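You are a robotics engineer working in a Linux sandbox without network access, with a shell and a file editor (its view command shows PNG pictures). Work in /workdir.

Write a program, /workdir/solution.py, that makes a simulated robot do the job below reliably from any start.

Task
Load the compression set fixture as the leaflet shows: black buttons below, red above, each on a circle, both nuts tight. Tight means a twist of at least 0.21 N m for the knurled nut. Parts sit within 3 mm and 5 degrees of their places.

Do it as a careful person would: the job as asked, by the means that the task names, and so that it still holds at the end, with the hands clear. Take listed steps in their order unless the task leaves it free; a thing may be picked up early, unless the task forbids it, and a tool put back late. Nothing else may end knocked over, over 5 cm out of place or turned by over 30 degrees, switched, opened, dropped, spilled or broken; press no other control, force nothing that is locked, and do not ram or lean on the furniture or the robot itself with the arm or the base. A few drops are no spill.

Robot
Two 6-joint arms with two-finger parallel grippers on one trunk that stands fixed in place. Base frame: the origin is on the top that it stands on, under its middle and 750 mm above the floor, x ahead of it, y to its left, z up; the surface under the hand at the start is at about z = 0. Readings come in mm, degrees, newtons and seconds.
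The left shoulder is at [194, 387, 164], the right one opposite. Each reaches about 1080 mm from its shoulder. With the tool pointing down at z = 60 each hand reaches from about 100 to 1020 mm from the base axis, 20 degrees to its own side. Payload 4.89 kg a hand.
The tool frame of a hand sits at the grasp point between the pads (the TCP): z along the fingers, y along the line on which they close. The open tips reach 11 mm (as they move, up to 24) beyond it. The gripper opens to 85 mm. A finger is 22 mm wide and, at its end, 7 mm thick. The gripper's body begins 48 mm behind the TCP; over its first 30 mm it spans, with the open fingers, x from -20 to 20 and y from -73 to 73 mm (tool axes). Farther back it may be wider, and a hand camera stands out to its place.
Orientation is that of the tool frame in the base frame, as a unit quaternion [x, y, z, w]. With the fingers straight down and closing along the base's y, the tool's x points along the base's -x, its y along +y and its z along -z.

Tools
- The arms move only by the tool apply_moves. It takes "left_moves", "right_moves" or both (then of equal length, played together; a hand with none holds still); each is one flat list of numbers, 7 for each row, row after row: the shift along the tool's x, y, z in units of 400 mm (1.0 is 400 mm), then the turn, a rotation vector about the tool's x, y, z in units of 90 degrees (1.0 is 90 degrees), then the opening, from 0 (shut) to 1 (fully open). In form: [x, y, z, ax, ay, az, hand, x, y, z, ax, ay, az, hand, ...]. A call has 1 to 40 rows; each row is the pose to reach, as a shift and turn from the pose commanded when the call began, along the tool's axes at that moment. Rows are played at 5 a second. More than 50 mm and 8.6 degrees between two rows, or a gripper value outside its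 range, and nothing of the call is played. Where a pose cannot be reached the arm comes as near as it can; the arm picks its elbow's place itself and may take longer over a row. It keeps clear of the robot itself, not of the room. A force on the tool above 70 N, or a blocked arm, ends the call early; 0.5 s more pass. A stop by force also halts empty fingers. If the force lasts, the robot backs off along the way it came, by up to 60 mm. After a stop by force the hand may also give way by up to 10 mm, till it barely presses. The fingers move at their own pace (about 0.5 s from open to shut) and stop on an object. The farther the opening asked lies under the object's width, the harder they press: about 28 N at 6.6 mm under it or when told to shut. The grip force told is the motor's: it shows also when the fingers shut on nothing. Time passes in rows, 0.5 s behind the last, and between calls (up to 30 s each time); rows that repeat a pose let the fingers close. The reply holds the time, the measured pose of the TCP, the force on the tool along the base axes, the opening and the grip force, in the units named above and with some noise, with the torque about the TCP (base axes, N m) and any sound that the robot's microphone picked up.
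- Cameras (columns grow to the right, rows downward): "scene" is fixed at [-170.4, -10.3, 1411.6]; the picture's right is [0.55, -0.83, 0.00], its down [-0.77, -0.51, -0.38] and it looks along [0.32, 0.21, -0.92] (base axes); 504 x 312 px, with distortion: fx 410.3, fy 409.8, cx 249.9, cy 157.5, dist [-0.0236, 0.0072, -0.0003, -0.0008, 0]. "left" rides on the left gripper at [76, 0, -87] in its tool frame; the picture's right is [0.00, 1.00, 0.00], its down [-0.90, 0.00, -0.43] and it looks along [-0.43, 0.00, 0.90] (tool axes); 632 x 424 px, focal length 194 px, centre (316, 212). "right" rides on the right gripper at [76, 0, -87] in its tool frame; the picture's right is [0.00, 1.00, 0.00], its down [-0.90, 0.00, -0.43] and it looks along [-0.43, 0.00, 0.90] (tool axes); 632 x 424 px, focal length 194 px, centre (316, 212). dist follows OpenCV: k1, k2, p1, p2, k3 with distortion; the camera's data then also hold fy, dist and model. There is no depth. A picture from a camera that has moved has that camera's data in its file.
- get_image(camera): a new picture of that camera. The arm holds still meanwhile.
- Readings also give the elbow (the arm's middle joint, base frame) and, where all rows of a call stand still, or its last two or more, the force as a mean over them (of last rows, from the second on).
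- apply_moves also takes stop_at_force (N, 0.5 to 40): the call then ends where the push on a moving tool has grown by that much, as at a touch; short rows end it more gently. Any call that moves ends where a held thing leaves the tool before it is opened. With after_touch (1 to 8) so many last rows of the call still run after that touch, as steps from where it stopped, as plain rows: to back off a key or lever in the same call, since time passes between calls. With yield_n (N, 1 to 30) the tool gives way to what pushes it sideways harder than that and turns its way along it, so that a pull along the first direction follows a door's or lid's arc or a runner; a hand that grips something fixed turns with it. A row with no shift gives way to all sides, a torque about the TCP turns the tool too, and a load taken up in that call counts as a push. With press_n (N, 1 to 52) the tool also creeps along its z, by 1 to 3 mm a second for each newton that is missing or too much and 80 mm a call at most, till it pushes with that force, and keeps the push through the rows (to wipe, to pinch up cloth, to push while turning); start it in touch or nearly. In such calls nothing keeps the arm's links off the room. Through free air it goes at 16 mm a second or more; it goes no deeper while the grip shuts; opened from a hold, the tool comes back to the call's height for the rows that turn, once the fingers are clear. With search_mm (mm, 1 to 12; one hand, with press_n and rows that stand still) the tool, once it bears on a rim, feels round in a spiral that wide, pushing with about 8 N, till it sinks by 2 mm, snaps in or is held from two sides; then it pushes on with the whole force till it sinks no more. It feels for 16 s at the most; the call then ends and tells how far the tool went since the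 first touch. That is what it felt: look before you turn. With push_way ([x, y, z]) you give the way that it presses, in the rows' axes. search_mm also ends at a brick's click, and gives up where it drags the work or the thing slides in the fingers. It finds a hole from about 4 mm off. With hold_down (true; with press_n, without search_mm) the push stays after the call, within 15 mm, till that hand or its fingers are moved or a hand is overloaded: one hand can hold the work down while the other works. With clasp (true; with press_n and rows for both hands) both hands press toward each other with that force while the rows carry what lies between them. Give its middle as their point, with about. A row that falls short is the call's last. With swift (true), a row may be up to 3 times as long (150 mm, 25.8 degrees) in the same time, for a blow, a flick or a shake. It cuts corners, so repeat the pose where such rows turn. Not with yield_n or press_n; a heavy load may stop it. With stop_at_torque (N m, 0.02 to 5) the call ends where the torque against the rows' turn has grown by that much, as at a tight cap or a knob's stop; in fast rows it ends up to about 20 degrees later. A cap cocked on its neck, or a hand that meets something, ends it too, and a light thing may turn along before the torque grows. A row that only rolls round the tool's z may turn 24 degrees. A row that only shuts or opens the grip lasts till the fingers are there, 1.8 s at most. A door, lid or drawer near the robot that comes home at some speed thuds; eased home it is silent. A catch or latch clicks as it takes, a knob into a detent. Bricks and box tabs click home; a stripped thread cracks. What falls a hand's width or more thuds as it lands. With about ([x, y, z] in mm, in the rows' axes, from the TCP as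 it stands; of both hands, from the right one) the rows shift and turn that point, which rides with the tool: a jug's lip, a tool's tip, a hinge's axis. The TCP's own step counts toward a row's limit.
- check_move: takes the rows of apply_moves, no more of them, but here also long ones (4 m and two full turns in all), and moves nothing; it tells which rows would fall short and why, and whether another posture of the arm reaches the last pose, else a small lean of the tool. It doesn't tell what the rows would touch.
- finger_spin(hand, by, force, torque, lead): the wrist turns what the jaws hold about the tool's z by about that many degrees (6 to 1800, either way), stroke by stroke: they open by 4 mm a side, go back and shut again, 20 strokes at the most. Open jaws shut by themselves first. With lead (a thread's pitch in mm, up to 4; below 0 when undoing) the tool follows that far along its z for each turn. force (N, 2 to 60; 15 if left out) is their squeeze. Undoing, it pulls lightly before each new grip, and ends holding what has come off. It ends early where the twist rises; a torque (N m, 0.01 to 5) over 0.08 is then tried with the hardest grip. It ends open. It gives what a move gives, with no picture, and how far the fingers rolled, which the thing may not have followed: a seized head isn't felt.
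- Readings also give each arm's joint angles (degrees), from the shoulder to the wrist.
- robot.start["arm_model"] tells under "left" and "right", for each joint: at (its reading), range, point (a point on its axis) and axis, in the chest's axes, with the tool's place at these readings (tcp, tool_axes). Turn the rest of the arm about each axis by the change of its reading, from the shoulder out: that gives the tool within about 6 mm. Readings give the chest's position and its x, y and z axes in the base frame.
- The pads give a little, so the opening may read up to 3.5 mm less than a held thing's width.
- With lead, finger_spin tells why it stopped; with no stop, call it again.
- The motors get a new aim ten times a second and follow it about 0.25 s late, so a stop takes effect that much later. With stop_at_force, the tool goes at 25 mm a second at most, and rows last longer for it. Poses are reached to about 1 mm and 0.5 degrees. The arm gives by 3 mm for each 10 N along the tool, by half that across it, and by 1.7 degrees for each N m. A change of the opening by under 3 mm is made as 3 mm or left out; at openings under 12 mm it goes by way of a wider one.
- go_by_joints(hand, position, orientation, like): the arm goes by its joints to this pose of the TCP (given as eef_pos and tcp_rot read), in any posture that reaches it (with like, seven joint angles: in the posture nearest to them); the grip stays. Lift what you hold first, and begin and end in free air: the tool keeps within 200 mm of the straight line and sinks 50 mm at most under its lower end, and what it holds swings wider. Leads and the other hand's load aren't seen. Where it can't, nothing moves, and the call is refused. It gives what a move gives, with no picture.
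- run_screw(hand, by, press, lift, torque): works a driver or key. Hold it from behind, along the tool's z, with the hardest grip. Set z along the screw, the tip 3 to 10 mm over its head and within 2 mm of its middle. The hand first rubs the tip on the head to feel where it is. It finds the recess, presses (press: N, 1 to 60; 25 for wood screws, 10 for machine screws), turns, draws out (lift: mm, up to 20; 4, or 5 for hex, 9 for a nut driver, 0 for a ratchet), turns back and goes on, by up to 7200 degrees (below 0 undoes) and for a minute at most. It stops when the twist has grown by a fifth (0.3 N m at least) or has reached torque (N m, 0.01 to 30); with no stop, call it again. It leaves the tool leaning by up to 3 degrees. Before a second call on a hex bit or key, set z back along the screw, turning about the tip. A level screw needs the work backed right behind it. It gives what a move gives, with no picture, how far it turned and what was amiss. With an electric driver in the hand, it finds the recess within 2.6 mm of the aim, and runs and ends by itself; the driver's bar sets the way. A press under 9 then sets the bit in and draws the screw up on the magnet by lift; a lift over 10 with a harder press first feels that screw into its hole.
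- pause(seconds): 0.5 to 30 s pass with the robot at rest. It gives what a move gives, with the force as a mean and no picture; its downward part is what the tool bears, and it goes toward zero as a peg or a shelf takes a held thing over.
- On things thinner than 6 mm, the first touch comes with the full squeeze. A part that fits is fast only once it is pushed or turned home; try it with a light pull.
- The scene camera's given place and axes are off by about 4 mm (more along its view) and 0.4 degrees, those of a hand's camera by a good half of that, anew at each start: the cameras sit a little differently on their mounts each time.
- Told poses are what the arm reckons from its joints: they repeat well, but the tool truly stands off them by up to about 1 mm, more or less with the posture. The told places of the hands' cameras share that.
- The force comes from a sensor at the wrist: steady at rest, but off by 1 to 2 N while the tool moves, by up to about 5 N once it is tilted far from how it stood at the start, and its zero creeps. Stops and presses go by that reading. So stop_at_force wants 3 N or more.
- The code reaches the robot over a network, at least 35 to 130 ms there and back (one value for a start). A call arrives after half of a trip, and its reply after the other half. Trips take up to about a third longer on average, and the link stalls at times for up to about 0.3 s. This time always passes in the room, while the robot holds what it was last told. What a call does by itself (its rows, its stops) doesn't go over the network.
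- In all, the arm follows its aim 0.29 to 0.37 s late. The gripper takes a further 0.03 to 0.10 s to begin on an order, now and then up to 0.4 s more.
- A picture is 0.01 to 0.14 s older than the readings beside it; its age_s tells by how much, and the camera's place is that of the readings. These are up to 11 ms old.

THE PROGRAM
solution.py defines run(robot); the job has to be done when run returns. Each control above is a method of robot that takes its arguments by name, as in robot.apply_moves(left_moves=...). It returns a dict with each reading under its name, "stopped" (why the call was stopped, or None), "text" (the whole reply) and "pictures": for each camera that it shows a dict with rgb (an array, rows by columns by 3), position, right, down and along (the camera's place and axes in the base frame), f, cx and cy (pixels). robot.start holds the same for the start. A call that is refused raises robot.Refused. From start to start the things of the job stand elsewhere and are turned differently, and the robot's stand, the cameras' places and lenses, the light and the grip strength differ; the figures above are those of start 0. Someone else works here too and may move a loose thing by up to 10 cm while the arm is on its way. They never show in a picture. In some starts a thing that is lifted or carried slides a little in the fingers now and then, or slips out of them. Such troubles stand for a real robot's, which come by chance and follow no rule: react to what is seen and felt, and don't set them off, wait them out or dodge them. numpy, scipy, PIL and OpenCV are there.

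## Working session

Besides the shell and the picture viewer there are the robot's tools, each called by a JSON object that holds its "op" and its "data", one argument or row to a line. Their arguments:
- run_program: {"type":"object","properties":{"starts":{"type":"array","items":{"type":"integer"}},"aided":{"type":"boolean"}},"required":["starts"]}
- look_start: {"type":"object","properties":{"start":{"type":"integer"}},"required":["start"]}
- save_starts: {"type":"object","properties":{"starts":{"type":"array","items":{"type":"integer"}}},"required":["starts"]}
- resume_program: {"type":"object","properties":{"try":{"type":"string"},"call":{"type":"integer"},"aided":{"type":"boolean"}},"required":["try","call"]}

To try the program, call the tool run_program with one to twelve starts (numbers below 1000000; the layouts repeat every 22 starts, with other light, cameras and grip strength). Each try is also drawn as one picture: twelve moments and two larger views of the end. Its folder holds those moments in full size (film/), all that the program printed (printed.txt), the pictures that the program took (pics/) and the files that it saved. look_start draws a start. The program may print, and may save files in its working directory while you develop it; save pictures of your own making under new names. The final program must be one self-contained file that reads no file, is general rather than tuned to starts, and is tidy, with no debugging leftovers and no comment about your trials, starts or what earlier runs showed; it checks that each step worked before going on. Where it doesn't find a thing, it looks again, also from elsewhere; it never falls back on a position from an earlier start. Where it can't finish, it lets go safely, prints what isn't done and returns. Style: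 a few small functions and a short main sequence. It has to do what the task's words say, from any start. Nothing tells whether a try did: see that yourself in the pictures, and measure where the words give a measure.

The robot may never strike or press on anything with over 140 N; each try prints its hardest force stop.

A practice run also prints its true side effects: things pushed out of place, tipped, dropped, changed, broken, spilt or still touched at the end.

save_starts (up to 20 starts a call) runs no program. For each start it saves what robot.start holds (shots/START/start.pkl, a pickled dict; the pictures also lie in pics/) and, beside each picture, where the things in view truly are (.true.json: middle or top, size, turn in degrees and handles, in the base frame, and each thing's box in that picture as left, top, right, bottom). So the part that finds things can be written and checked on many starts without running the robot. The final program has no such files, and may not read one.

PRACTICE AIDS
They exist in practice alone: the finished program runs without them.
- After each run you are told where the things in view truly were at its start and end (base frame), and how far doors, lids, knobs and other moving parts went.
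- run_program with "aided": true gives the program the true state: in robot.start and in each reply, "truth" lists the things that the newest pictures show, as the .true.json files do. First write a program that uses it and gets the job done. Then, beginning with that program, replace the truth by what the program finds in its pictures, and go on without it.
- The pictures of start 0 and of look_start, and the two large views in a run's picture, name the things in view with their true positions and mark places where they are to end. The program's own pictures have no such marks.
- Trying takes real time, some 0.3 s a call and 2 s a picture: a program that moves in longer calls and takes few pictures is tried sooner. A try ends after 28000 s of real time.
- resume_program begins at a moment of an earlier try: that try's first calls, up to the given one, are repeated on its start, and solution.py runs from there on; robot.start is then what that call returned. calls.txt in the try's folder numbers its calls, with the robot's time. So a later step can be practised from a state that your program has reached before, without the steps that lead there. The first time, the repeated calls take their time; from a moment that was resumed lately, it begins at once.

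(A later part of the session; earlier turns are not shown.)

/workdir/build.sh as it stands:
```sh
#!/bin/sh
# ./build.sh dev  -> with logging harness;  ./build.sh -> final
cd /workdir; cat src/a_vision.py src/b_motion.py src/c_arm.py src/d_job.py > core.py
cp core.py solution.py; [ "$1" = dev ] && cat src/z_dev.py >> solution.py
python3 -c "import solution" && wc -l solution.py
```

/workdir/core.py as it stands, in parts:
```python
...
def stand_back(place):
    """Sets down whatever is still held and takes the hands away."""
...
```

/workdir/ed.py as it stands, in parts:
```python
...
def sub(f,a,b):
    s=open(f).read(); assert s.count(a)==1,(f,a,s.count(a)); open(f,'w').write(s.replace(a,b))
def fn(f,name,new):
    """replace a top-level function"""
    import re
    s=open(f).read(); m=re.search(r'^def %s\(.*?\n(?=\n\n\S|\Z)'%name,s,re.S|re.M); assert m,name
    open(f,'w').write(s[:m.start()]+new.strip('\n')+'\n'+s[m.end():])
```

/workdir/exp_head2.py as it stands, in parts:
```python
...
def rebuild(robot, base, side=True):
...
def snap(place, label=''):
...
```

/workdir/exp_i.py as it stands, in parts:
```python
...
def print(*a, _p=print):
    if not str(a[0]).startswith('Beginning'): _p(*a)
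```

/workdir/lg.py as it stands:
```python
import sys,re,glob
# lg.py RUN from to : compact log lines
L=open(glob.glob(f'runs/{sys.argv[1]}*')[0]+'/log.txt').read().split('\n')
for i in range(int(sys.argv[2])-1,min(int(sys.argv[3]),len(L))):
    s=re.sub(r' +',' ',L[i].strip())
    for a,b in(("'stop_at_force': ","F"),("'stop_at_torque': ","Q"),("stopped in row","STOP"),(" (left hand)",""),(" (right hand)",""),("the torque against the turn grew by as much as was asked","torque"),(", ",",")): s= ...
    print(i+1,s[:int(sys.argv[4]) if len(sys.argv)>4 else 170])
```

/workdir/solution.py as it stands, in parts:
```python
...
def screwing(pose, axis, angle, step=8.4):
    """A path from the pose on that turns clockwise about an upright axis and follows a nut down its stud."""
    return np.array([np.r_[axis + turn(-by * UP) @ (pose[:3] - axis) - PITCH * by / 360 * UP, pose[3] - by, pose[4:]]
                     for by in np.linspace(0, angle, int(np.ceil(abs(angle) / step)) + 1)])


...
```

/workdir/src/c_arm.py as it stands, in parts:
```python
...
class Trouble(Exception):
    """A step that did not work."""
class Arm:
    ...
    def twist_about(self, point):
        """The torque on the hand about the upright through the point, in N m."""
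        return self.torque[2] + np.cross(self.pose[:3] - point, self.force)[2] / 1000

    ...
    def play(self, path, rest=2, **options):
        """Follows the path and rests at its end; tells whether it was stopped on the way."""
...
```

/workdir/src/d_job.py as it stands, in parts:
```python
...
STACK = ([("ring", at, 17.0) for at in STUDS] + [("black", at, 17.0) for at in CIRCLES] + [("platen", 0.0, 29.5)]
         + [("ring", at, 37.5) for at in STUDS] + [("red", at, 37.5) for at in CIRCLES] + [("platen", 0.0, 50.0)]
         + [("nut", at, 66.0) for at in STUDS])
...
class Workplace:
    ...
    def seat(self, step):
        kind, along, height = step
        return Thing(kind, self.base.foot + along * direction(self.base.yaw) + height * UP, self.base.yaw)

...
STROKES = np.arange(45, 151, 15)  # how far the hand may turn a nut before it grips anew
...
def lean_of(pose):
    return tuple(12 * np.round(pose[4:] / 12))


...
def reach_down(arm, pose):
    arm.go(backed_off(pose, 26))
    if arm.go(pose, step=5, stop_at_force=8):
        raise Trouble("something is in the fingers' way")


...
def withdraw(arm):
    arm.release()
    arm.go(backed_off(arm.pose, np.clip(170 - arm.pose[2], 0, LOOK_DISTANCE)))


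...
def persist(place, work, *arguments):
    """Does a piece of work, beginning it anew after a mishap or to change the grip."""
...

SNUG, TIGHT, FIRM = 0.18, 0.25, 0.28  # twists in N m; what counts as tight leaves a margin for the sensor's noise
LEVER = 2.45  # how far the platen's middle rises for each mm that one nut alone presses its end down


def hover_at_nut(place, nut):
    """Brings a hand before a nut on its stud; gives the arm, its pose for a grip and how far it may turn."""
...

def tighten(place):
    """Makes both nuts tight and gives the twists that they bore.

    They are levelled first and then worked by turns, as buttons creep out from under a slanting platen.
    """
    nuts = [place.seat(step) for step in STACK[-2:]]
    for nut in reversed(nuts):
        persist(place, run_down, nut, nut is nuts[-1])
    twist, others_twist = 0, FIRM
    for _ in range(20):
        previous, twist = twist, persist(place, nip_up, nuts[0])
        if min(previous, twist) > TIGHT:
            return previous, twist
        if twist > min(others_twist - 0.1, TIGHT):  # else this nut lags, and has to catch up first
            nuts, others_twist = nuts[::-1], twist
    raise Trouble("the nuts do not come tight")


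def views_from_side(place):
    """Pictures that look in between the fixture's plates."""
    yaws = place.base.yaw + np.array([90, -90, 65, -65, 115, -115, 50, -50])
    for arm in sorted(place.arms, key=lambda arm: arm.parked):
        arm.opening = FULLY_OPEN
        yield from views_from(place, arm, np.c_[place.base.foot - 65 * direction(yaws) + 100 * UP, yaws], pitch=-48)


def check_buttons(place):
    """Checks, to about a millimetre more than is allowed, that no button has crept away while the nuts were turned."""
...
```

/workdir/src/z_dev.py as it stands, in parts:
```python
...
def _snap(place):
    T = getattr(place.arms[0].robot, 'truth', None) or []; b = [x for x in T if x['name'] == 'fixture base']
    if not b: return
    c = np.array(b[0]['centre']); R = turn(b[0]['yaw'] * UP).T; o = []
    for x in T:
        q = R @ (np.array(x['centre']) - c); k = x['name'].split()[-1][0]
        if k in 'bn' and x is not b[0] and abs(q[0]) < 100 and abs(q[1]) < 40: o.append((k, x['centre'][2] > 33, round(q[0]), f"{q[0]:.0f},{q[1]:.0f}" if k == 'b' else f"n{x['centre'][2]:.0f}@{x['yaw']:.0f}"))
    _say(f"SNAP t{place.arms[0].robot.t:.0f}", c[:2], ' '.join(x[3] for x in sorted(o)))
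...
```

```bash
cd /workdir && python3 lg.py 050_start254 834 965 200 | cut -c1-200
```

```text
834 SNAP t1070 [149. 72.] -40,-0 0,0 38,-2 -40,-0 0,-2 n67@87 n66@-81
835 > nip_up nut[145.92 -3.9 58.1 ]y88.0
836 > hover right list8
837 #547 t1072 r4 [146.0,-4.0,162.9] [148. -0.3 -0.2] F [-0.8,-0.7,0.8] T [0.1,-0.14,0.0] w 42.8 0.0
838 < hover [145.92 -3.9 83.07 147.99 0. 0. ]
839 #548 pic 75 ([149.0,72.0,34.0],88.0) ([152.0,148.0,66.0],-81.0) ([146.0,-4.0,67.0],87.0)
840 > stroke_angle right nut[145.78 -4.29 58.1 ]y88.0 [145.78 -4.29 82.47 147.99 0. 0. ] -> 150
841 #553 t1074 r4 [145.5,-4.5,110.6] [148. -0.3 0.3] F [-1.0,-0.1,1.7] T [0.01,-0.14,0.04] w 42.8 0.0
842 #554 t1076 r8 {F8} [146.3,-3.7,84.9] [148.1 0.3 0.2] F [-1.2,-0.6,1.3] T [0.09,-0.19,0.01] w 42.8 0.1
843 #555 t1078 r1 [146.1,-4.0,84.8] [148. 0.1 -0.4] F [-0.6,1.9,3.4] T [0.04,-0.12,0.03] w 32.0 38.1
844 #556 t1079 r1 [146.1,-4.0,84.8] [144.5 0.1 -0.4] F [0.0,2.7,3.7] T [0.1,-0.12,0.06] w 32.0 37.6
845 #557 t1080 r1 [146.1,-4.0,84.8] [140.1 0.1 -0.4] F [-0.5,2.8,3.5] T [0.07,-0.19,0.06] w 32.0 37.5
846 #558 t1081 r1 [146.1,-4.0,84.8] [136.5 0.1 -0.4] F [-0.1,3.2,2.8] T [0.06,-0.16,0.06] w 32.0 37.7
847 #559 t1082 r1 [146.1,-4.0,84.8] [132.4 0.1 -0.6] F [0.3,3.2,3.5] T [0.04,-0.09,0.05] w 32.0 37.4
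848 #560 t1082 r1 [146.2,-3.9,84.8] [128.2 0.2 -0.5] F [0.5,4.3,1.5] T [0.02,-0.15,0.08] w 32.0 37.8
849 #561 t1083 r1 [146.2,-3.9,84.7] [124.5 -0. -0.5] F [1.0,4.8,1.8] T [-0.09,-0.06,0.09] w 32.0 37.5
850 #562 t1084 r1 [146.2,-3.9,84.7] [120.5 -0. -0.5] F [0.6,4.8,1.3] T [-0.08,-0.13,0.06] w 32.0 37.5
851 #563 t1085 r1 [146.2,-3.9,84.7] [116.5 -0. -0.5] F [0.0,4.3,1.3] T [0.0,-0.18,0.06] w 32.0 37.8
852 #564 t1087 r4 [146.2,-3.9,84.6] [116.4 -0. -0.5] F [-0.8,-0.3,1.4] T [0.05,-0.15,0.0] w 42.8 0.1
853 #565 t1089 r4 [145.9,-4.7,163.9] [115.9 0.3 -0.2] F [-0.3,-0.5,0.2] T [0.1,-0.07,-0.01] w 42.8 0.1
854 < nip_up 0.08
855 SNAP t1089 [149. 72.] -40,-0 0,0 38,-1 -40,-0 0,-2 n67@55 n66@-81
856 > nip_up nut[145.78 -4.29 58.1 ]y88.0
857 > hover right list8
858 #567 t1092 r8 [145.8,-4.6,163.7] [148.3 -0.1 0. ] F [-0.1,-0.6,0.3] T [0.1,-0.02,-0.01] w 42.8 0.1
859 < hover [145.78 -4.29 83.07 147.99 0. 0. ]
860 #568 pic 76 ([149.0,72.0,34.0],88.0) ([152.0,148.0,66.0],-81.0) ([146.0,-4.0,67.0],55.0)
861 > stroke_angle right nut[145.82 -4.28 58.1 ]y88.0 [145.82 -4.28 82.47 147.99 0. 0. ] -> 150
862 #573 t1093 r4 [145.5,-4.4,110.7] [147.8 -0.1 0. ] F [-0.8,0.0,1.1] T [0.02,-0.15,0.0] w 42.8 0.0
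863 #574 t1096 r8 {F8} [145.8,-3.5,84.5] [147.8 -0.1 0. ] F [-0.6,-0.3,0.8] T [0.02,-0.1,0.02] w 42.8 0.1
864 #575 t1097 r1 [145.7,-3.6,84.6] [148.3 0.3 -0.1] F [-0.6,2.9,0.7] T [0.05,-0.02,0.0] w 32.0 37.9
865 #576 t1098 r1 [145.8,-3.6,84.6] [144.5 0.2 -0.2] F [-3.7,5.2,0.9] T [0.01,-0.2,0.08] w 32.0 37.7
866 #577 t1099 r1 [145.8,-3.6,84.6] [140.4 0. -0.3] F [-3.8,3.0,0.9] T [0.24,-0.23,0.05] w 32.0 37.7
867 #578 t1100 r1 [145.8,-3.6,84.5] [136.6 0.1 -0.3] F [-3.4,4.5,1.3] T [0.08,-0.04,0.07] w 32.0 37.6
868 #579 t1101 r1 [145.9,-3.6,84.5] [132.5 -0.1 -0.3] F [-2.3,5.0,0.9] T [0.02,0.01,0.01] w 32.0 37.6
869 #580 t1102 r1 [145.9,-3.5,84.4] [128.2 0.1 -0.3] F [0.1,3.4,1.0] T [0.02,-0.03,0.04] w 32.0 37.7
870 #581 t1102 r1 [146.0,-3.5,84.4] [124.5 0. -0.4] F [1.9,4.8,0.3] T [0.09,0.11,0.01] w 32.0 38.4
871 #582 t1103 r1 [146.0,-3.5,84.4] [120.4 0.1 -0.3] F [0.7,3.3,0.5] T [0.2,-0.13,0.03] w 32.0 38.1
872 #583 t1104 r1 [146.1,-3.5,84.4] [116.4 -0. -0.3] F [-0.9,2.9,1.3] T [0.09,-0.11,0.04] w 32.0 37.6
873 #584 t1106 r4 [146.1,-3.5,84.3] [116.2 -0. -0.3] F [-0.7,0.0,0.6] T [0.0,-0.12,0.0] w 42.8 0.1
874 #585 t1108 r4 [145.1,-4.8,164.6] [116.2 0.1 -0.2] F [-1.3,-0.1,0.0] T [0.01,-0.19,-0.02] w 42.8 0.1
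875 < nip_up 0.06
876 SNAP t1108 [149. 72.] -40,-2 0,0 38,-1 -40,-0 0,-2 n67@24 n67@-67
877 > nip_up nut[145.82 -4.28 58.1 ]y88.0
878 > hover right list8
879 #587 t1110 r8 [145.6,-4.1,162.7] [147.8 0.2 -0.2] F [-1.5,-0.3,0.3] T [0.04,-0.23,0.0] w 42.8 0.1
880 < hover [145.82 -4.28 83.07 147.99 0. 0. ]
881 #588 pic 77 ([149.0,72.0,34.0],88.0) ([152.0,148.0,67.0],-67.0) ([146.0,-4.0,67.0],24.0)
882 > stroke_angle right nut[145.63 -4.37 58.1 ]y88.0 [145.63 -4.37 82.47 147.99 0. 0. ] -> 150
883 #593 t1112 r4 [145.7,-4.6,110.4] [148. -0.3 0.2] F [-0.4,-0.3,1.5] T [0.02,-0.08,-0.01] w 42.8 0.1
884 #594 t1115 r8 {F8} [145.9,-4.8,84.8] [148. 0.3 0. ] F [-1.0,-0.7,1.2] T [0.1,-0.17,0.01] w 42.8 0.0
885 #595 t1116 r1 [146.1,-3.8,85.0] [148. 0.1 0.1] F [-1.1,-0.6,1.3] T [0.05,-0.14,0.04] w 32.0 37.5
886 #596 t1117 r1 [146.1,-3.8,85.0] [144.5 0.1 0.1] F [-0.5,0.0,1.2] T [0.09,-0.27,0.06] w 32.0 37.9
887 #597 t1118 r1 [146.1,-3.8,85.0] [140.3 0.1 0.1] F [-1.8,-1.4,1.3] T [0.18,-0.3,0.06] w 32.0 37.4
888 #598 t1119 r1 [146.1,-3.8,85.0] [136.2 0.3 0.1] F [-2.1,-1.9,2.5] T [0.06,-0.27,0.05] w 32.0 37.0
889 #599 t1120 r1 [146.1,-3.8,84.9] [132.1 0.3 0.1] F [-1.9,-1.8,3.6] T [-0.01,-0.14,0.08] w 32.0 38.2
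890 #600 t1121 r1 [146.1,-3.8,84.9] [128.4 0.2 0.1] F [-1.0,-0.8,1.2] T [0.11,-0.21,0.15] w 32.0 37.4
891 #601 t1122 r1 [146.1,-3.8,84.9] [124.2 0.3 -0. ] F [-1.3,-1.3,2.0] T [0.04,-0.26,0.13] w 32.0 37.2
892 #602 t1122 r1 [146.2,-3.8,84.9] [120.7 0.3 -0. ] F [-1.0,-0.1,0.8] T [0.06,-0.14,0.13] w 32.0 37.8
893 #603 t1123 r1 [146.1,-3.8,84.8] [116.4 0.2 -0.1] F [-1.5,0.0,0.9] T [0.01,-0.25,0.24] w 32.0 37.7
894 #604 t1124 r1 [146.2,-3.8,84.7] [112.6 0.2 -0.1] F [0.7,0.7,0.6] T [-0.01,-0.03,0.15] w 32.0 37.2
895 #605 t1125 r1 [146.3,-3.9,84.6] [109. -0. 0.2] F [-0.4,-0.4,0.1] T [-0.04,-0.31,0.31] w 32.0 37.8
896 #606 t1127 r4 [146.2,-3.8,84.6] [108.2 -0. 0.2] F [-0.5,-0.6,0.8] T [0.1,-0.12,0.0] w 42.8 0.1
897 #607 t1128 r4 [145.9,-4.8,165.0] [108.2 -0. 0.2] F [-1.2,-0.8,0.8] T [0.1,-0.19,0.0] w 42.8 0.0
898 < nip_up 0.30
899 SNAP t1128 [149. 72.] -40,-2 0,0 38,-1 -40,-0 0,-2 n67@-15 n67@-64
900 > nip_up nut[152.54 147.36 57.96]y88.0
901 > hover right list8
902 #609 t1131 r9 [153.4,147.7,162.6] [147.8 -0. -0.1] F [-0.8,-1.1,1.0] T [0.15,-0.13,0.01] w 42.8 0.0
903 < hover [152.54 147.36 82.94 147.99 0. 0. ]
904 #610 pic 78 ([149.0,72.0,34.0],88.0) ([152.0,148.0,67.0],-64.0) ([146.0,-4.0,67.0],-15.0)
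905 > stroke_angle right nut[151.88 147.56 57.96]y88.0 [151.88 147.56 82.47 147.99 0. 0. ] -> 150
906 #615 t1133 r4 [151.5,147.4,110.4] [147.8 -0. -0.1] F [-1.1,-0.3,1.3] T [0.05,-0.18,0.02] w 42.8 0.1
907 #616 t1135 r8 {F8} [152.4,147.3,84.7] [147.8 -0. -0.1] F [-0.5,-0.7,0.9] T [0.09,-0.11,0.02] w 42.8 0.0
908 #617 t1136 r1 [152.4,147.5,84.9] [148.3 0.1 0.2] F [1.9,-0.9,3.1] T [-0.09,-0.13,0.02] w 32.0 38.2
909 #618 t1137 r1 [152.3,147.5,84.9] [144.6 0.4 0.2] F [1.3,-1.7,2.3] T [-0.07,-0.15,0.12] w 32.0 38.2
910 #619 t1138 r1 [152.3,147.5,84.9] [140.5 0.2 0.2] F [1.5,-3.5,3.4] T [0.19,-0.37,0.2] w 32.0 38.0
911 #620 t1139 r1 [152.3,147.5,84.8] [136.8 0.4 0.1] F [1.7,-2.1,3.2] T [0.08,-0.14,0.14] w 32.0 37.8
912 #621 t1140 r1 [152.2,147.5,84.7] [132.7 0.2 0.2] F [1.6,-2.6,3.6] T [0.08,-0.2,0.17] w 32.0 37.9
913 #622 t1141 r1 [152.0,147.8,84.4] [128.7 0.5 -0.1] F [1.1,-1.9,1.3] T [0.21,-0.3,0.14] w 32.0 37.6
914 #623 t1142 r1 [152.1,148.0,83.9] [124.5 0.3 0.4] F [-1.4,-0.7,0.7] T [-0.03,-0.22,0.09] w 31.6 38.1
915 #624 t1143 r1 [152.1,147.9,83.7] [120.5 0.2 0.1] F [-1.2,0.4,1.1] T [0.08,-0.29,0.09] w 31.6 38.2
916 #625 t1144 r1 [152.1,147.9,83.7] [116. 0.2 0.1] F [-1.2,-1.8,0.4] T [0.15,-0.34,-0.04] w 31.2 38.0
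917 #626 t1146 r4 [152.1,147.9,83.7] [116.4 0.2 0. ] F [-0.8,-0.2,0.5] T [0.02,-0.14,0.0] w 42.0 0.1
918 #627 t1147 r4 [152.3,148.4,164.4] [116.4 0.2 0. ] F [-1.5,-0.2,0.4] T [0.04,-0.26,-0.01] w 42.0 0.0
919 < nip_up 0.18
920 SNAP t1147 [149. 72.] -40,-2 0,0 38,-1 -40,-1 0,-2 n67@-14 n66@-82
921 > nip_up nut[151.88 147.56 57.96]y88.0
922 > hover right list8
923 #629 t1150 r8 [152.0,147.7,162.6] [147.8 -0.2 0.3] F [-1.2,-0.3,0.8] T [0.04,-0.22,0.01] w 42.0 0.1
924 < hover [151.88 147.56 82.94 147.99 0. 0. ]
925 #630 pic 79 ([149.0,72.0,34.0],88.0) ([152.0,148.0,66.0],-82.0) ([146.0,-4.0,67.0],-14.0)
926 > stroke_angle right nut[151.86 147.42 57.96]y88.0 [151.86 147.42 82.47 147.99 0. 0. ] -> 150
927 #635 t1152 r4 [151.7,147.0,110.4] [147.8 -0.2 0.3] F [-0.5,-0.1,0.3] T [0.04,-0.1,0.03] w 42.0 0.0
928 #636 t1154 r8 {F8} [152.3,147.6,84.2] [148. 0.3 -0.3] F [-1.5,0.1,0.4] T [-0.02,-0.23,0.02] w 42.0 0.0
929 #637 t1155 r1 [152.1,147.5,84.1] [148.1 0.1 -0.1] F [1.7,-0.7,0.5] T [0.05,-0.24,-0.17] w 31.2 37.6
930 #638 t1157 r1 [151.9,147.6,84.0] [144.5 0.1 -0.1] F [-0.3,0.8,-3.4] T [0.14,-0.15,-0.02] w 30.8 38.0
931 #639 t1158 r1 [151.9,147.7,84.1] [140.5 0.2 -0.1] F [-1.7,0.1,-2.8] T [-0.07,-0.27,0.24] w 30.8 37.3
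932 #640 t1159 r1 [152.0,147.6,84.1] [136.8 -0.1 -0.2] F [-0.4,1.0,-3.2] T [0.0,-0.26,0.23] w 31.2 38.1
933 #641 t1160 r1 [151.9,147.7,84.1] [132.8 0.2 -0.2] F [0.0,1.7,-6.9] T [0.04,-0.14,0.26] w 31.2 37.7
934 #642 t1161 r1 [152.1,147.6,84.0] [128.7 0.3 0.1] F [1.3,1.5,-7.3] T [0.09,-0.1,0.23] w 31.6 38.2
935 #643 t1162 r1 [152.1,147.6,84.0] [125. 0.3 0.1] F [-2.1,-1.2,-3.6] T [0.08,-0.36,0.3] w 31.6 37.4
936 #644 t1162 r1 [152.0,147.7,84.0] [120.8 0.2 -0.1] F [-1.0,-0.2,-2.7] T [0.03,-0.05,0.24] w 31.6 38.5
937 #645 t1164 r1 [152.1,147.3,84.0] [116.5 0.1 -0.2] F [0.6,-0.1,-3.0] T [0.07,-0.04,0.14] w 32.0 38.2
938 #646 t1164 r1 [152.1,147.4,84.0] [112.2 0. 0. ] F [-0.4,1.7,-5.0] T [-0.03,-0.18,0.01] w 32.0 38.1
939 #647 t1165 r1 [152.1,147.3,84.0] [108.3 -0.1 -0.1] F [-1.1,0.1,-3.7] T [0.09,-0.47,0.03] w 31.6 38.2
940 #648 t1166 r1 [152.0,147.5,84.2] [104. 0.2 0. ] F [-1.5,-0.2,-4.3] T [0.12,-0.27,-0.09] w 31.2 37.3
941 #649 t1169 r4 [152.0,147.7,85.2] [104. 0.2 0. ] F [-1.3,-0.7,-0.1] T [0.1,-0.21,-0.01] w 42.4 0.0
942 #650 t1170 r4 [152.0,147.5,164.5] [104. 0.2 0. ] F [-0.8,-0.3,-0.1] T [0.06,-0.17,-0.02] w 42.4 0.0
943 < nip_up 0.28
944 SNAP t1170 [149. 72.] -40,-3 -0,1 38,-1 -40,-1 0,-3 n67@-11 n66@-94
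945 > nip_up nut[145.63 -4.37 58.1 ]y88.0
946 > hover right list8
947 #652 t1173 r10 [145.9,-4.2,163.0] [148.1 -0.2 0.2] F [-1.9,-0.3,0.1] T [0.04,-0.29,-0.01] w 42.4 0.1
948 < hover [145.63 -4.37 83.07 147.99 0. 0. ]
949 #653 pic 80 ([149.0,72.0,34.0],88.0) ([152.0,148.0,66.0],-94.0) ([146.0,-4.0,67.0],-11.0)
950 > stroke_angle right nut[145.55 -4.35 58.1 ]y88.0 [145.55 -4.35 82.47 147.99 0. 0. ] -> 150
951 #658 t1175 r4 [145.2,-4.6,110.5] [148.1 0.2 -0.3] F [-1.1,-0.6,0.8] T [0.1,-0.18,0.02] w 42.4 0.1
952 #659 t1177 r8 {F8} [145.3,-4.0,85.4] [148.1 -0.2 0.3] F [-1.7,-0.5,1.2] T [0.07,-0.26,0.0] w 42.4 0.0
953 #660 t1179 r1 [145.3,-4.2,85.5] [148.2 0. -0.3] F [-4.3,0.0,4.2] T [-0.04,-0.02,0.06] w 31.6 37.8
954 #661 t1180 r1 [145.5,-4.2,85.3] [144.4 -0.1 -0.3] F [-5.1,-0.8,3.9] T [0.05,-0.19,0.15] w 31.2 37.5
955 #662 t1181 r1 [145.6,-4.3,85.2] [140.4 -0.2 -0.2] F [-6.0,-2.2,6.1] T [0.17,-0.19,0.08] w 31.2 37.7
956 #663 t1182 r1 [145.6,-4.3,85.0] [136.6 0. -0.3] F [-1.8,-1.5,4.1] T [0.05,-0.13,0.17] w 31.2 37.6
957 #664 t1182 r1 [145.6,-4.2,84.9] [132.4 0. -0.3] F [-1.9,-1.6,5.7] T [-0.06,-0.06,0.17] w 31.2 37.4
958 #665 t1183 r1 [145.8,-4.2,84.7] [128.3 0. -0.3] F [-1.2,-0.4,4.2] T [0.0,-0.13,0.18] w 31.2 37.7
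959 #666 t1184 r1 [145.8,-4.3,84.5] [124.6 0.1 -0.2] F [-2.6,-1.8,3.6] T [0.08,-0.46,0.28] w 31.2 37.5
960 #667 t1185 r1 [145.7,-4.3,84.4] [120.5 0.1 -0.3] F [-2.7,-1.4,1.6] T [0.06,-0.33,0.37] w 31.2 37.8
961 #668 t1187 r4 [145.7,-4.3,84.3] [119.9 0.1 -0.5] F [-1.9,-0.5,0.4] T [0.07,-0.32,0.01] w 42.4 0.1
962 #669 t1188 r4 [145.7,-4.2,164.5] [119.9 0.1 -0.5] F [-1.4,-0.3,-0.1] T [0.03,-0.23,-0.02] w 42.4 0.0
963 < nip_up 0.37
964 SNAP t1188 [149. 72.] -40,-3 -0,1 38,-1 -40,-2 0,-4 n66@-41 n66@-92
965 > check_buttons
```

```bash
cd /workdir && cat xh.sh; cat exp_h.py; cat ed.py; grep -n "SNAP" runs/045_start254/log.txt | head -3; grep -n -B3 -A3 "> nip_up" runs/045_start254/log.txt | head -20 | cut -c1-200; sed -n '525,531p;544,548p' runs/045_start254/calls.txt | cut -c1-150; sed -n '543,549p' runs/050_start254/calls.txt | cut -c1-150; nproc; free -g
```

```text
#!/bin/sh
cd /workdir; (cat core.py exp_head2.py exp_h.py; echo "SCHEME, ORDER = $1, $2"; cat src/z_dev.py) > solution.py; python3 -c "import solution"

MOUNT = {'left': [0.65, 2.65, -2.85, -0.09, -0.18, -0.1], 'right': [-1.34, -1.3, -0.47, -0.01, 0.16, 0.1]}
def old_nips(place, nuts):
    twist = others_twist = 0
    for _ in range(20):
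        previous, twist = twist, persist(place, nip_up, nuts[0])
        if min(previous, twist) > TIGHT: return previous, twist
        if twist > min(others_twist - 0.1, TIGHT): nuts, others_twist = nuts[::-1], twist
def run(robot):
    place = rebuild(robot, (150, 72, 87.8)); place.arms[1].parked = True
    _snap(place)
    nuts = [place.seat(step) for step in STACK[:-3:-1]]
    for nut in nuts: nut.foot[2] = 58.1
    place.arms[0].parked = False
    print(SCHEME(place, nuts[::ORDER])); snap(place, 'end')
    stand_back(place)
A,B,C,D,Z=['src/'+n+'.py' for n in('a_vision','b_motion','c_arm','d_job','z_dev')]
def sub(f,a,b):
    s=open(f).read(); assert s.count(a)==1,(f,a,s.count(a)); open(f,'w').write(s.replace(a,b))
def fn(f,name,new):
    """replace a top-level function"""
    import re
    s=open(f).read(); m=re.search(r'^def %s\(.*?\n(?=\n\n\S|\Z)'%name,s,re.S|re.M); assert m,name
    open(f,'w').write(s[:m.start()]+new.strip('\n')+'\n'+s[m.end():])
730:SNAP t837 [150.  72.] -41,-0 0,0 39,-1 -41,-0 -1,-0 39,0 n75@-32 n67@-3
813:SNAP t1030 [150.  72.] -40,-0 0,0 39,-1 -41,-0 0,0 39,0 n67@109 n67@-3
834:SNAP t1050 [150.  72.] -40,-0 -0,1 39,-1 -41,1 -0,1 39,1 n67@108 n67@-35
811-  #528 t1030 l4  [149.8, -5.7, 169.6] [13.   1.8  2.3] F [0.2, 0.3, -0.2] T [-0.06, 0.03, 0.0] w 54.0 0.1 
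812-< run_down None
813-SNAP t1030 [150.  72.] -40,-0 0,0 39,-1 -41,-0 0,0 39,0 n67@109 n67@-3
814:> nip_up  nut[152.91 147.65  58.14]y88.0
815-  > hover  left list8
816-    #530 t1033 l8  [153.2, 147.5, 163.1] [43.  -0.1 -0.1] F [0.7, -0.1, 0.1] T [-0.02, 0.1, 0.01] w 43.2 0.1 
817-  < hover [152.91 147.65  83.11  42.97   0.     0.  ]
--
832-  #548 t1050 l4  [153.6, 147.2, 164.5] [10.9  0.2  0.4] F [0.5, 0.3, -0.1] T [-0.08, 0.08, -0.01] w 42.0 0.0 
833-< nip_up 0.09
834-SNAP t1050 [150.  72.] -40,-0 -0,1 39,-1 -41,1 -0,1 39,1 n67@108 n67@-35
835:> nip_up  nut[147.17  -4.16  58.12]y88.0
836-  > hover  left list8
837-    #550 t1052 l7  [147.1, -3.6, 162.9] [-17.1   0.    0. ] F [-0.4, -0.1, -0.2] T [-0.01, -0.05, -0.01] w 42.0 0.1 
838-  < hover [147.17  -4.16  83.1  -17.03   0.     0.  ]
--
853-  #568 t1068 l4  [146.4, -4.4, 163.8] [-49.1   0.    0. ] F [-0.1, -0.2, -0.1] T [0.0, -0.02, -0.01] w 42.8 0.0 
854-< nip_up 0.07
855-SNAP t1068 [150.  72.] -40,-0 -0,1 39,-1 -40,1 -0,1 39,1 n67@76 n67@-34
856:> nip_up  nut[153.01 147.6   58.14]y88.0
525 1025.6 s apply_moves
526 1027.3 s apply_moves
527 1029.0 s apply_moves
528 1030.5 s apply_moves
529 1031.0 s check_move
530 1033.2 s apply_moves
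531 1033.3 s get_image
544 1044.4 s apply_moves
545 1045.3 s apply_moves
546 1046.2 s apply_moves
547 1048.5 s apply_moves
548 1050.0 s apply_moves
543 1067.3 s apply_moves
544 1069.0 s apply_moves
545 1070.5 s apply_moves
546 1071.0 s check_move
547 1072.5 s apply_moves
548 1072.5 s get_image
549 1072.6 s check_move
2
               total        used        free      shared  buff/cache   available
Mem:               3           0           3           0           0           3
Swap:              0           0           0
```

```bash
cd /workdir && cp -r src src_old12_bad && cp src_old11/c_arm.py src_old11/d_job.py src/ && diff -rq src src_old11; cat exp_head2.py; cat > /tmp/e.py <<'EOF'
import sys; sys.path.insert(0,'/workdir')
from ed import *
fn(D,'nip_up','''
def nip_up(place, nut, goal, most):
    """Turns a nut on in the hardest grip till it bears the goal, by so many degrees at most; gives the twist."""
    arm, pose, stroke = hover_at_nut(place, nut)
    reach_down(arm, pose)
    at_rest, twist, turned, arm.opening = arm.twist_about(nut.foot), 0, 0, 0
    arm.play(pose[None], rest=0)
    while twist < goal and turned + (step := FREE_STEP if twist < SNUG else LOADED_STEP) <= min(most, stroke):
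        arm.play(screwing(arm.pose, nut.foot, step, 8.4 if any(lean_of(pose)) else 24)[1:], rest=0)
        twist, turned = max(twist, arm.twist_about(nut.foot) - at_rest), turned + step
    withdraw(arm)
    return twist
''')
fn(D,'tighten','''
def tighten(place):
    """Makes both nuts tight and gives the twists that they bore.

    Buttons creep out from under a slanting platen, so the nuts go down evenly till one of them is snug, and then the
    other one catches up briskly.
    """
    nuts = [place.seat(step) for step in STACK[:-3:-1]]
    for nut, gap_left in zip(nuts, (0.16, 0.1)):
        persist(place, run_down, nut, gap_left)
    return nip_both(place, nuts)


def nip_both(place, nuts):
    for _ in range(12):
        nuts.reverse()
        if persist(place, nip_up, nuts[1], SNUG, 2 * FREE_STEP) > SNUG:
            break
    twist = 0
    for _ in range(12):
        previous, twist = twist, persist(place, nip_up, nuts[0], FIRM, STROKES[-1])
        if min(previous, twist) > TIGHT:
            return previous, twist
        if twist > SNUG:
            nuts.reverse()
    raise Trouble("the nuts do not come tight")
''')
sub(D,'''the sensor's noise
''','''the sensor's noise
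FREE_STEP, LOADED_STEP = 18.5, 4.0  # degrees between readings of the twist; neither is in step with the knurl
''')
EOF
python3 /tmp/e.py; ./build.sh >/dev/null; cp final_v2.py solution.py; grep -n "adjust_camera" -A1 runs/050_start254/log.txt | cut -c1-200
```

```text
MOUNT = {'left': [-2.161, -1.211, -0.275, 0.185, -0.246, -0.054], 'right': [-0.568, 1.098, -2.859, 0.129, 0.035, 0.059]}
def rebuild(robot, base, side=True):
    place = Workplace(robot); place.loaded = list(STACK); place.furniture = []
    for arm in place.arms:
        arm.parked = np.abs(arm.pose[:3] - PARK[arm.hand][:3]).max() < 10; arm.mount = np.array(MOUNT[arm.hand]); arm.opening = min(arm.gap, 85)
    place.base = Thing("base", np.r_[base[:2], 0.0], base[2])
    inspect(place, place.working_arm(), [])
    if side:
        for view in views_from(place, place.other(place.working_arm()), np.c_[place.base.foot - 75 * direction(place.base.yaw + np.array([90,65,115,-90,-65,-115])) + 85 * UP, place.base.yaw + np.array([90,65,115,-90,-65,-115])], -48):
            if sum('button' in t['name'] and flat(np.array(t['centre']) - place.base.foot) < 70 for t in robot.truth) == 6: break
    for arm in place.arms: park(place, arm)
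    snap(place, 'start')
    return place


def snap(place, label=''):
    T = place.arms[0].robot.truth; b = [x for x in T if x['name'] == 'fixture base']
    if not b: return print(label, 'base unseen')
    c = np.array(b[0]['centre']); R = turn(b[0]['yaw'] * UP).T; o = []
    for x in T:
        q = R @ (np.array(x['centre']) - c); k = x['name'].split()[-1][0]
        if k in 'bn' and x is not b[0] and abs(q[0]) < 100 and abs(q[1]) < 40: o.append((k, x['centre'][2] > 33, round(q[0]), f"{q[0]:.0f},{q[1]:.0f}" if k == 'b' else f"n{x['centre'][2]:.0f}@{x['yaw']:.0f}"))
    print(f"t{place.arms[0].robot.t:.0f}", ' '.join(x[3] for x in sorted(o)), label)
38:  > adjust_camera list6 base[151.22  72.16  -0.  ]y87.9 -> ([-1.2  -1.34 -0.48 -0.02  0.12  0.09],base[149.95  72.23   0.  ]y87.8)
39-< calibrate None
--
59:  > adjust_camera list6 base[149.95  72.23   0.  ]y87.8 -> ([ 0.49  2.86 -2.86 -0.06 -0.15 -0.09],base[150.05  71.71   0.  ]y87.8)
60-< calibrate None
```

```bash
cd /workdir && cat > /tmp/e.py <<'EOF'
import sys; sys.path.insert(0,'/workdir')
from ed import *
sub(D,"step, 8.4 if any(lean_of(pose)) else 24)[1:]","step)[1:]")
sub(D,"18.5, 4.0","16.6, 4.0")
sub(D,"""    twist = 0
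    for _ in range(12):""","""    twist = 0
    for _ in range(20):""")
EOF
python3 /tmp/e.py; ./build.sh >/dev/null
cat > exp_h.py <<'EOF'

MOUNT = {'left': [0.49, 2.86, -2.86, -0.06, -0.15, -0.09], 'right': [-1.2, -1.34, -0.48, -0.02, 0.12, 0.09]}
def run(robot):
    place = rebuild(robot, (150, 72, 87.8))
    _snap(place)
    nuts = [place.seat(step) for step in STACK[:-3:-1]]
    for nut in nuts: nut.foot[2] = 58.1
    place.arms[ARM].parked = False; place.arms[1 - ARM].parked = True
    print(SCHEME(place, nuts[::ORDER])); snap(place, 'end')
    stand_back(place)
EOF
cat > xh.sh <<'EOF'
#!/bin/sh
cd /workdir; (cat core.py exp_head2.py exp_h.py; echo "SCHEME, ORDER, ARM = $1, $2, $3"; cat src/z_dev.py) > solution.py; python3 -c "import solution"
EOF
./xh.sh nip_both 1 1
```

```text
(no output)
```

{"op": "resume_program", "data": {
  "try": "050_start254",
  "call": 545,
  "aided": true
}}

```text
start 254: the program ran to its end; ended at 1172 s after 70 calls; force stops 0; side effects: none; picture: runs/051_start254/film.png
truly, at the start (base frame, mm): fixture base middle [150.0, 72.0, 34.0], turned 88.0 degrees; set button middle [230.0, -57.0, 6.0], turned 67.0 degrees; set button middle [426.0, 8.0, 6.0], turned -158.0 degrees; set button middle [316.0, 43.0, 6.0], turned 65.0 degrees; spacer ring middle [232.0, 273.0, 5.0], turned -75.0 degrees; spacer ring middle [303.0, 282.0, 5.0], turned 63.0 degrees; platen middle [262.0, 559.0, 18.0], turned -123.0 degrees; set button middle [264.0, 201.0, 6.0], turned 138.0 degrees; set button middle [324.0, 182.0, 6.0], turned -163.0 degrees; spacer ring middle [365.0, 126.0, 5.0], turned -166.0 degrees; spacer ring middle [389.0, 56.0, 5.0], turned -89.0 degrees; platen middle [343.0, 507.0, 18.0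], turned -123.0 degrees; knurled nut middle [126.0, 228.0, 9.0], turned 49.0 degrees; knurled nut middle [309.0, 373.0, 9.0], turned 46.0 degrees; plate rest middle [302.0, 533.0, 7.0], turned -123.0 degrees; leaflet middle [597.0, 285.0, 133.0], turned -90.0 degrees
truly, at the end (base frame, mm): fixture base middle [149.0, 72.0, 34.0], turned 88.0 degrees; set button middle [148.0, 72.0, 23.0], turned 35.0 degrees; set button middle [150.0, 31.0, 23.0], turned 95.0 degrees; set button middle [151.0, 110.0, 23.0], turned 2.0 degrees; spacer ring middle [152.0, 148.0, 42.0], turned -33.0 degrees; spacer ring middle [145.0, -4.0, 42.0], turned 75.0 degrees; platen middle [149.0, 72.0, 53.0], turned 88.0 degrees; set button middle [152.0, 111.0, 43.0], turned -20.0 degrees; set button middle [151.0, 72.0, 43.0], turned 89.0 degrees; set button middle [148.0, 32.0, 43.0], turned 88.0 degrees; spacer ring middle [146.0, -5.0, 22.0], turned 27.0 degrees; spacer ring middle [153.0, 147.0, 22.0], turned -47.0 degrees; platen middle [148.0, 71.0, 33.0], turned 88.0 degrees; knurled nut middle [152.0, 148.0, 66.0], turned -109.0 degrees; knurled nut middle [146.0, -4.0, 67.0], turned 0.0 degrees; guide pin middle [415.0, -326.0, 50.0], turned -90.0 degrees
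t1107 -40,-0 0,0 38,-2 -40,-0 0,-2 40,-2 n67@87 n66@-81 start
(np.float64(0.29884826937654335), np.float64(0.33083919961698927))
t1164 -41,-2 -0,1 38,-1 -40,-0 0,-2 39,-2 n67@0 n66@-109 end
loaded 14 sim 1172s calls 70 pics 6 real 213s
```

```bash
cd /workdir; cp final_v2.py solution.py; grep -n -E "SNAP|nip_up| r[123] " runs/051_start254/log.txt | cut -c1-190 | sed 's/, /,/g'
```

```text
20:SNAP t1107 [149.  72.] -40,-0 0,0 38,-2 -40,-0 0,-2 40,-2 n67@87 n66@-81
21:> nip_up  nut[151.48 147.74  58.1 ]y87.8 0.18 33.20
29:  #25 t1118 r1  [152.1,147.9,85.0] [133.2  -0.2  -0.1] F [0.4,0.4,2.6] T [0.06,-0.13,-0.03] w 32.0 37.6 
30:  #26 t1119 r2  [152.2,148.0,84.9] [116.7  -0.1  -0.1] F [0.1,-0.3,1.4] T [0.03,-0.21,0.08] w 32.0 37.9 
31:  #27 t1120 r2  [152.3,147.9,84.8] [100.    0.2   0. ] F [-1.4,-0.6,0.7] T [0.11,-0.25,0.18] w 32.0 37.6 
34:< nip_up 0.19
35:SNAP t1124 [149.  72.] -40,-1 0,0 38,-1 -40,-0 0,-2 40,-2 n67@85 n66@-113
36:> nip_up  nut[145.64  -4.15  58.1 ]y87.8 0.28 150
44:  #39 t1133 r1  [145.4,-3.5,84.3] [147.6  -0.1   0.1] F [-0.3,0.9,-3.6] T [0.04,-0.21,0.02] w 32.0 37.4 
45:  #40 t1134 r2  [145.6,-3.3,84.2] [131.3  -0.3  -0. ] F [-0.4,0.5,0.3] T [0.01,-0.1,0.0] w 32.0 37.7 
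46:  #41 t1135 r2  [145.7,-3.3,84.2] [114.5  -0.3  -0.1] F [1.1,4.1,-1.8] T [0.11,-0.11,-0.02] w 32.0 38.2 
47:  #42 t1136 r2  [146.0,-3.4,84.1] [98.  -0.4  0.1] F [0.5,3.7,-0.6] T [0.04,-0.3,0.16] w 32.0 38.3 
48:  #43 t1138 r2  [146.1,-4.4,84.2] [81.2 -0.3  0. ] F [-1.6,-1.0,0.6] T [-0.13,-0.22,0.04] w 31.6 37.6 
49:  #44 t1140 r2  [146.1,-4.3,84.3] [65.1 -0.3 -0. ] F [-1.1,-0.4,-1.3] T [0.14,-0.3,0.21] w 30.8 37.6 
50:  #45 t1140 r1  [146.0,-4.3,84.3] [61.2 -0.4 -0.1] F [-0.8,0.1,-0.2] T [0.1,-0.08,0.07] w 30.8 37.8 
51:  #46 t1141 r1  [145.9,-4.3,84.3] [57.4 -0.2 -0.1] F [-0.9,-1.4,0.7] T [0.09,-0.24,0.06] w 30.8 37.7 
52:  #47 t1142 r1  [145.9,-4.3,84.3] [53.3 -0.1 -0.1] F [-1.2,-1.1,0.8] T [0.09,-0.15,0.21] w 31.2 38.1 
53:  #48 t1143 r1  [145.8,-4.3,84.3] [49.2 -0.1 -0. ] F [-1.7,1.1,-3.5] T [0.19,-0.21,0.11] w 31.2 38.0 
54:  #49 t1144 r1  [145.7,-4.4,84.3] [45.2 -0.5  0. ] F [-0.8,0.7,-2.6] T [0.14,-0.14,0.23] w 31.2 38.0 
55:  #50 t1145 r1  [145.5,-4.3,84.3] [41.3 -0.5 -0.1] F [-0.9,0.6,-0.9] T [-0.04,-0.16,0.31] w 31.2 38.1 
58:< nip_up 0.30
59:SNAP t1149 [149.  72.] -41,-2 -0,1 38,-1 -40,-0 0,-2 39,-2 n67@-1 n66@-97
60:> nip_up  nut[151.72 147.6   58.1 ]y87.8 0.28 150
68:  #62 t1158 r1  [152.1,147.7,85.1] [132.8   0.1  -0. ] F [-1.2,1.7,3.3] T [0.03,-0.29,-0.04] w 31.2 37.4 
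69:  #63 t1159 r2  [152.2,147.4,84.6] [116.7  -0.   -0.3] F [2.0,2.2,3.5] T [0.02,-0.2,0.27] w 31.2 37.7 
70:  #64 t1160 r1  [152.2,147.4,83.9] [112.8   0.1  -0.1] F [0.6,2.1,0.4] T [0.16,-0.28,0.34] w 31.2 37.5 
73:< nip_up 0.33
74:SNAP t1164 [149.  72.] -41,-2 -0,1 38,-1 -40,-0 0,-2 39,-2 n67@0 n66@-109
77:  #68 t1167 r3  [151.6,147.6,169.6] [112.    0.1  -0.1] F [-1.0,-0.7,-0.2] T [0.09,-0.19,-0.02] w 53.2 0.0 
82:SNAP t1172 [149.  72.] -41,-2 -0,1 38,-1 -40,-0 0,-2 39,-2 n67@0 n66@-109
```

```bash
cd /workdir && cat > /tmp/e.py <<'EOF'
import sys; sys.path.insert(0,'/workdir')
from ed import *
fn(D,'nip_up','''
def nip_up(place, nut, goal, most):
    """Turns a nut on in the hardest grip till it bears the goal, by so many degrees at most; gives the twist."""
    arm, pose, stroke = hover_at_nut(place, nut)
    reach_down(arm, pose)
    at_rest, twist, arm.opening = arm.twist_about(nut.foot), 0, 0
    arm.play(pose[None], rest=0)
    for _ in range(int(min(most, stroke) / NIP)):
        arm.play(screwing(arm.pose, nut.foot, NIP)[-1:], rest=0, swift=True)
        twist = max(twist, arm.twist_about(nut.foot) - at_rest)
        if twist > goal:
            break
    withdraw(arm)
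    return twist
''')
sub(D,"FREE_STEP, LOADED_STEP = 16.6, 4.0  # degrees between readings of the twist; neither is in step with the knurl","NIP = 18.5  # degrees between readings of the twist; out of step with the knurl, so that some meet its corners")
sub(D,"2 * FREE_STEP","2 * NIP")
EOF
python3 /tmp/e.py; ./build.sh >/dev/null; ./xh.sh nip_both 1 1
```

```text
(no output)
```

{"op": "resume_program", "data": {
  "try": "050_start254",
  "call": 545,
  "aided": true
}}

```text
start 254: the program ran to its end; ended at 1194 s after 95 calls; force stops 0; side effects: none; picture: runs/052_start254/film.png
truly, at the start (base frame, mm): fixture base middle [150.0, 72.0, 34.0], turned 88.0 degrees; set button middle [230.0, -57.0, 6.0], turned 67.0 degrees; set button middle [426.0, 8.0, 6.0], turned -158.0 degrees; set button middle [316.0, 43.0, 6.0], turned 65.0 degrees; spacer ring middle [232.0, 273.0, 5.0], turned -75.0 degrees; spacer ring middle [303.0, 282.0, 5.0], turned 63.0 degrees; platen middle [262.0, 559.0, 18.0], turned -123.0 degrees; set button middle [264.0, 201.0, 6.0], turned 138.0 degrees; set button middle [324.0, 182.0, 6.0], turned -163.0 degrees; spacer ring middle [365.0, 126.0, 5.0], turned -166.0 degrees; spacer ring middle [389.0, 56.0, 5.0], turned -89.0 degrees; platen middle [343.0, 507.0, 18.0], turned -123.0 degrees; knurled nut middle [126.0, 228.0, 9.0], turned 49.0 degrees; knurled nut middle [309.0, 373.0, 9.0], turned 46.0 degrees; plate rest middle [302.0, 533.0, 7.0], turned -123.0 degrees; leaflet middle [597.0, 285.0, 133.0], turned -90.0 degrees
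truly, at the end (base frame, mm): fixture base middle [149.0, 72.0, 34.0], turned 88.0 degrees; set button middle [148.0, 71.0, 23.0], turned 35.0 degrees; set button middle [150.0, 31.0, 23.0], turned 95.0 degrees; set button middle [151.0, 110.0, 23.0], turned 2.0 degrees; spacer ring middle [152.0, 147.0, 42.0], turned -32.0 degrees; spacer ring middle [146.0, -4.0, 42.0], turned 72.0 degrees; platen middle [150.0, 72.0, 53.0], turned 88.0 degrees; set button middle [152.0, 111.0, 43.0], turned -21.0 degrees; set button middle [151.0, 72.0, 43.0], turned 89.0 degrees; set button middle [148.0, 32.0, 43.0], turned 88.0 degrees; spacer ring middle [147.0, -5.0, 22.0], turned 27.0 degrees; spacer ring middle [153.0, 147.0, 22.0], turned -47.0 degrees; platen middle [149.0, 71.0, 33.0], turned 88.0 degrees; knurled nut middle [152.0, 148.0, 66.0], turned -115.0 degrees; knurled nut middle [146.0, -4.0, 66.0], turned -38.0 degrees; guide pin middle [415.0, -326.0, 50.0], turned -90.0 degrees
t1107 -40,-0 0,0 38,-2 -40,-0 0,-2 40,-2 n67@87 n66@-81 start
(np.float64(0.39022147056999384), np.float64(0.4197681269844914))
t1187 -41,-2 -1,1 38,-1 -40,-0 0,-2 39,-2 n66@-38 n66@-115 end
loaded 14 sim 1194s calls 95 pics 8 real 235s
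```

```bash
cd /workdir; cp final_v2.py solution.py; grep -n -E "SNAP|nip_up| r[12] |REFUS" runs/052_start254/log.txt | cut -c1-190 | sed 's/, /,/g'
```

```text
20:SNAP t1107 [149.  72.] -40,-0 0,0 38,-2 -40,-0 0,-2 40,-2 n67@87 n66@-81
21:> nip_up  nut[151.46 147.72  58.1 ]y87.8 0.18 37.00
29:  #25 t1118 r1  [152.5,147.5,85.4] [132.7  -0.1  -0.2] F [2.6,-1.8,4.4] T [-0.09,-0.18,0.03] w 32.0 38.3 
30:  #26 t1120 r1 {'swift': True} [152.4,147.5,85.3] [114.7  -0.   -0.3] F [2.2,-2.3,4.4] T [-0.02,-0.12,0.08] w 32.0 38.1 
31:  #27 t1120 r1 {'swift': True} [152.2,147.5,85.3] [96.3  0.1 -0.2] F [1.7,-2.2,3.3] T [0.06,-0.33,0.16] w 32.0 37.3 
34:< nip_up 0.13
35:SNAP t1124 [149.  72.] -40,-1 0,0 38,-1 -40,-0 0,-2 40,-2 n67@85 n66@-118
36:> nip_up  nut[145.61  -4.17  58.1 ]y87.8 0.18 37.00
44:  #39 t1133 r1  [145.3,-3.8,84.5] [148.1   0.1  -0. ] F [-0.6,0.1,0.7] T [0.01,-0.04,-0.05] w 32.0 38.7 
45:  #40 t1134 r1 {'swift': True} [145.5,-3.5,84.3] [129.7   0.1  -0.2] F [-0.6,1.2,1.1] T [0.0,-0.16,-0.03] w 32.0 38.0 
46:  #41 t1135 r1 {'swift': True} [145.8,-3.3,84.1] [111.    0.1  -0.1] F [0.2,1.3,1.4] T [-0.14,-0.07,0.05] w 32.0 38.2 
49:< nip_up 0.03
50:SNAP t1138 [149.  72.] -41,-1 0,0 38,-1 -41,-0 0,-2 40,-1 n67@49 n66@-113
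51:> nip_up  nut[152.08 147.58  58.1 ]y87.8 0.18 37.00
59:  #53 t1147 r1  [151.8,147.8,85.2] [147.8   0.3   0.2] F [1.4,-0.7,0.8] T [0.01,-0.19,-0.04] w 31.2 36.5 
60:  #54 t1148 r1 {'swift': True} [151.6,148.0,84.9] [129.9  -0.2  -0.2] F [0.8,-0.7,3.0] T [0.11,-0.19,0.24] w 30.8 36.6 
63:< nip_up 0.23
64:SNAP t1151 [149.  72.] -41,-1 0,0 38,-1 -40,-0 0,-2 40,-1 n67@49 n66@-124
65:> nip_up  nut[145.64  -3.98  58.1 ]y87.8 0.28 150
73:  #66 t1159 r1  [145.8,-3.9,85.5] [147.8  -0.1   0. ] F [-2.4,0.7,4.7] T [0.12,-0.26,0.01] w 31.2 37.7 
74:  #67 t1160 r1 {'swift': True} [146.1,-4.0,85.3] [129.6  -0.    0.3] F [-0.8,-0.3,2.5] T [0.02,-0.03,0.09] w 31.2 38.0 
75:  #68 t1161 r1 {'swift': True} [146.1,-4.0,85.2] [111.   -0.1   0.1] F [-1.5,1.1,6.2] T [0.13,-0.35,0.04] w 31.2 37.6 
76:  #69 t1162 r1 {'swift': True} [146.2,-4.4,84.7] [92.3  0.   0. ] F [0.3,2.6,1.8] T [0.22,-0.16,0.1] w 31.2 37.9 
77:  #70 t1163 r1 {'swift': True} [146.1,-4.4,84.3] [74.2  0.1 -0.1] F [0.4,2.9,1.1] T [0.28,0.03,0.25] w 31.2 37.4 
78:  #71 t1164 r1 {'swift': True} [145.2,-5.4,83.6] [55.8  0.2 -0. ] F [-1.7,-1.1,1.4] T [0.07,-0.11,0.21] w 32.0 37.7 
79:  #72 t1164 r1 {'swift': True} [145.2,-4.9,83.6] [37.3  0.2 -0.2] F [-3.2,1.8,0.4] T [-0.14,-0.35,0.22] w 30.8 38.0 
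80:  #73 t1165 r1 {'swift': True} [145.0,-4.5,83.6] [18.5  0.1 -0.2] F [-2.7,0.6,2.7] T [-0.09,-0.28,0.11] w 32.0 37.0 
81:  #74 t1166 r1 {'swift': True} [144.9,-4.2,83.4] [ 0.2  0.2 -0.2] F [-0.6,-0.1,1.8] T [0.02,-0.14,0.4] w 31.6 37.7 
84:< nip_up 0.39
85:SNAP t1170 [149.  72.] -41,-2 -0,1 38,-1 -40,-0 0,-2 39,-2 n66@-39 n66@-113
86:> nip_up  nut[151.8  147.65  58.1 ]y87.8 0.28 150
94:  #86 t1181 r1  [152.2,147.6,85.5] [133.    0.3   0.1] F [-1.3,0.7,1.6] T [0.04,-0.37,0.12] w 31.6 37.9 
95:  #87 t1182 r1 {'swift': True} [152.1,147.5,84.3] [114.1   0.4   0.2] F [-1.6,0.3,0.9] T [0.02,-0.26,-0.1] w 31.2 37.9 
96:  #88 t1182 r1 {'swift': True} [152.0,147.5,83.9] [96.1  0.1  0.1] F [-0.9,-1.2,1.0] T [0.02,-0.22,0.2] w 32.0 37.7 
97:  #89 t1183 r1 {'swift': True} [151.9,147.5,84.2] [78.1  0.2 -0.1] F [-2.2,-2.1,6.1] T [0.07,-0.17,0.44] w 31.2 38.6 
100:< nip_up 0.42
101:SNAP t1187 [149.  72.] -41,-2 -1,1 38,-1 -40,-0 0,-2 39,-2 n66@-38 n66@-115
109:SNAP t1194 [149.  72.] -41,-2 -1,1 38,-1 -40,-0 0,-2 39,-2 n66@-38 n66@-115
```

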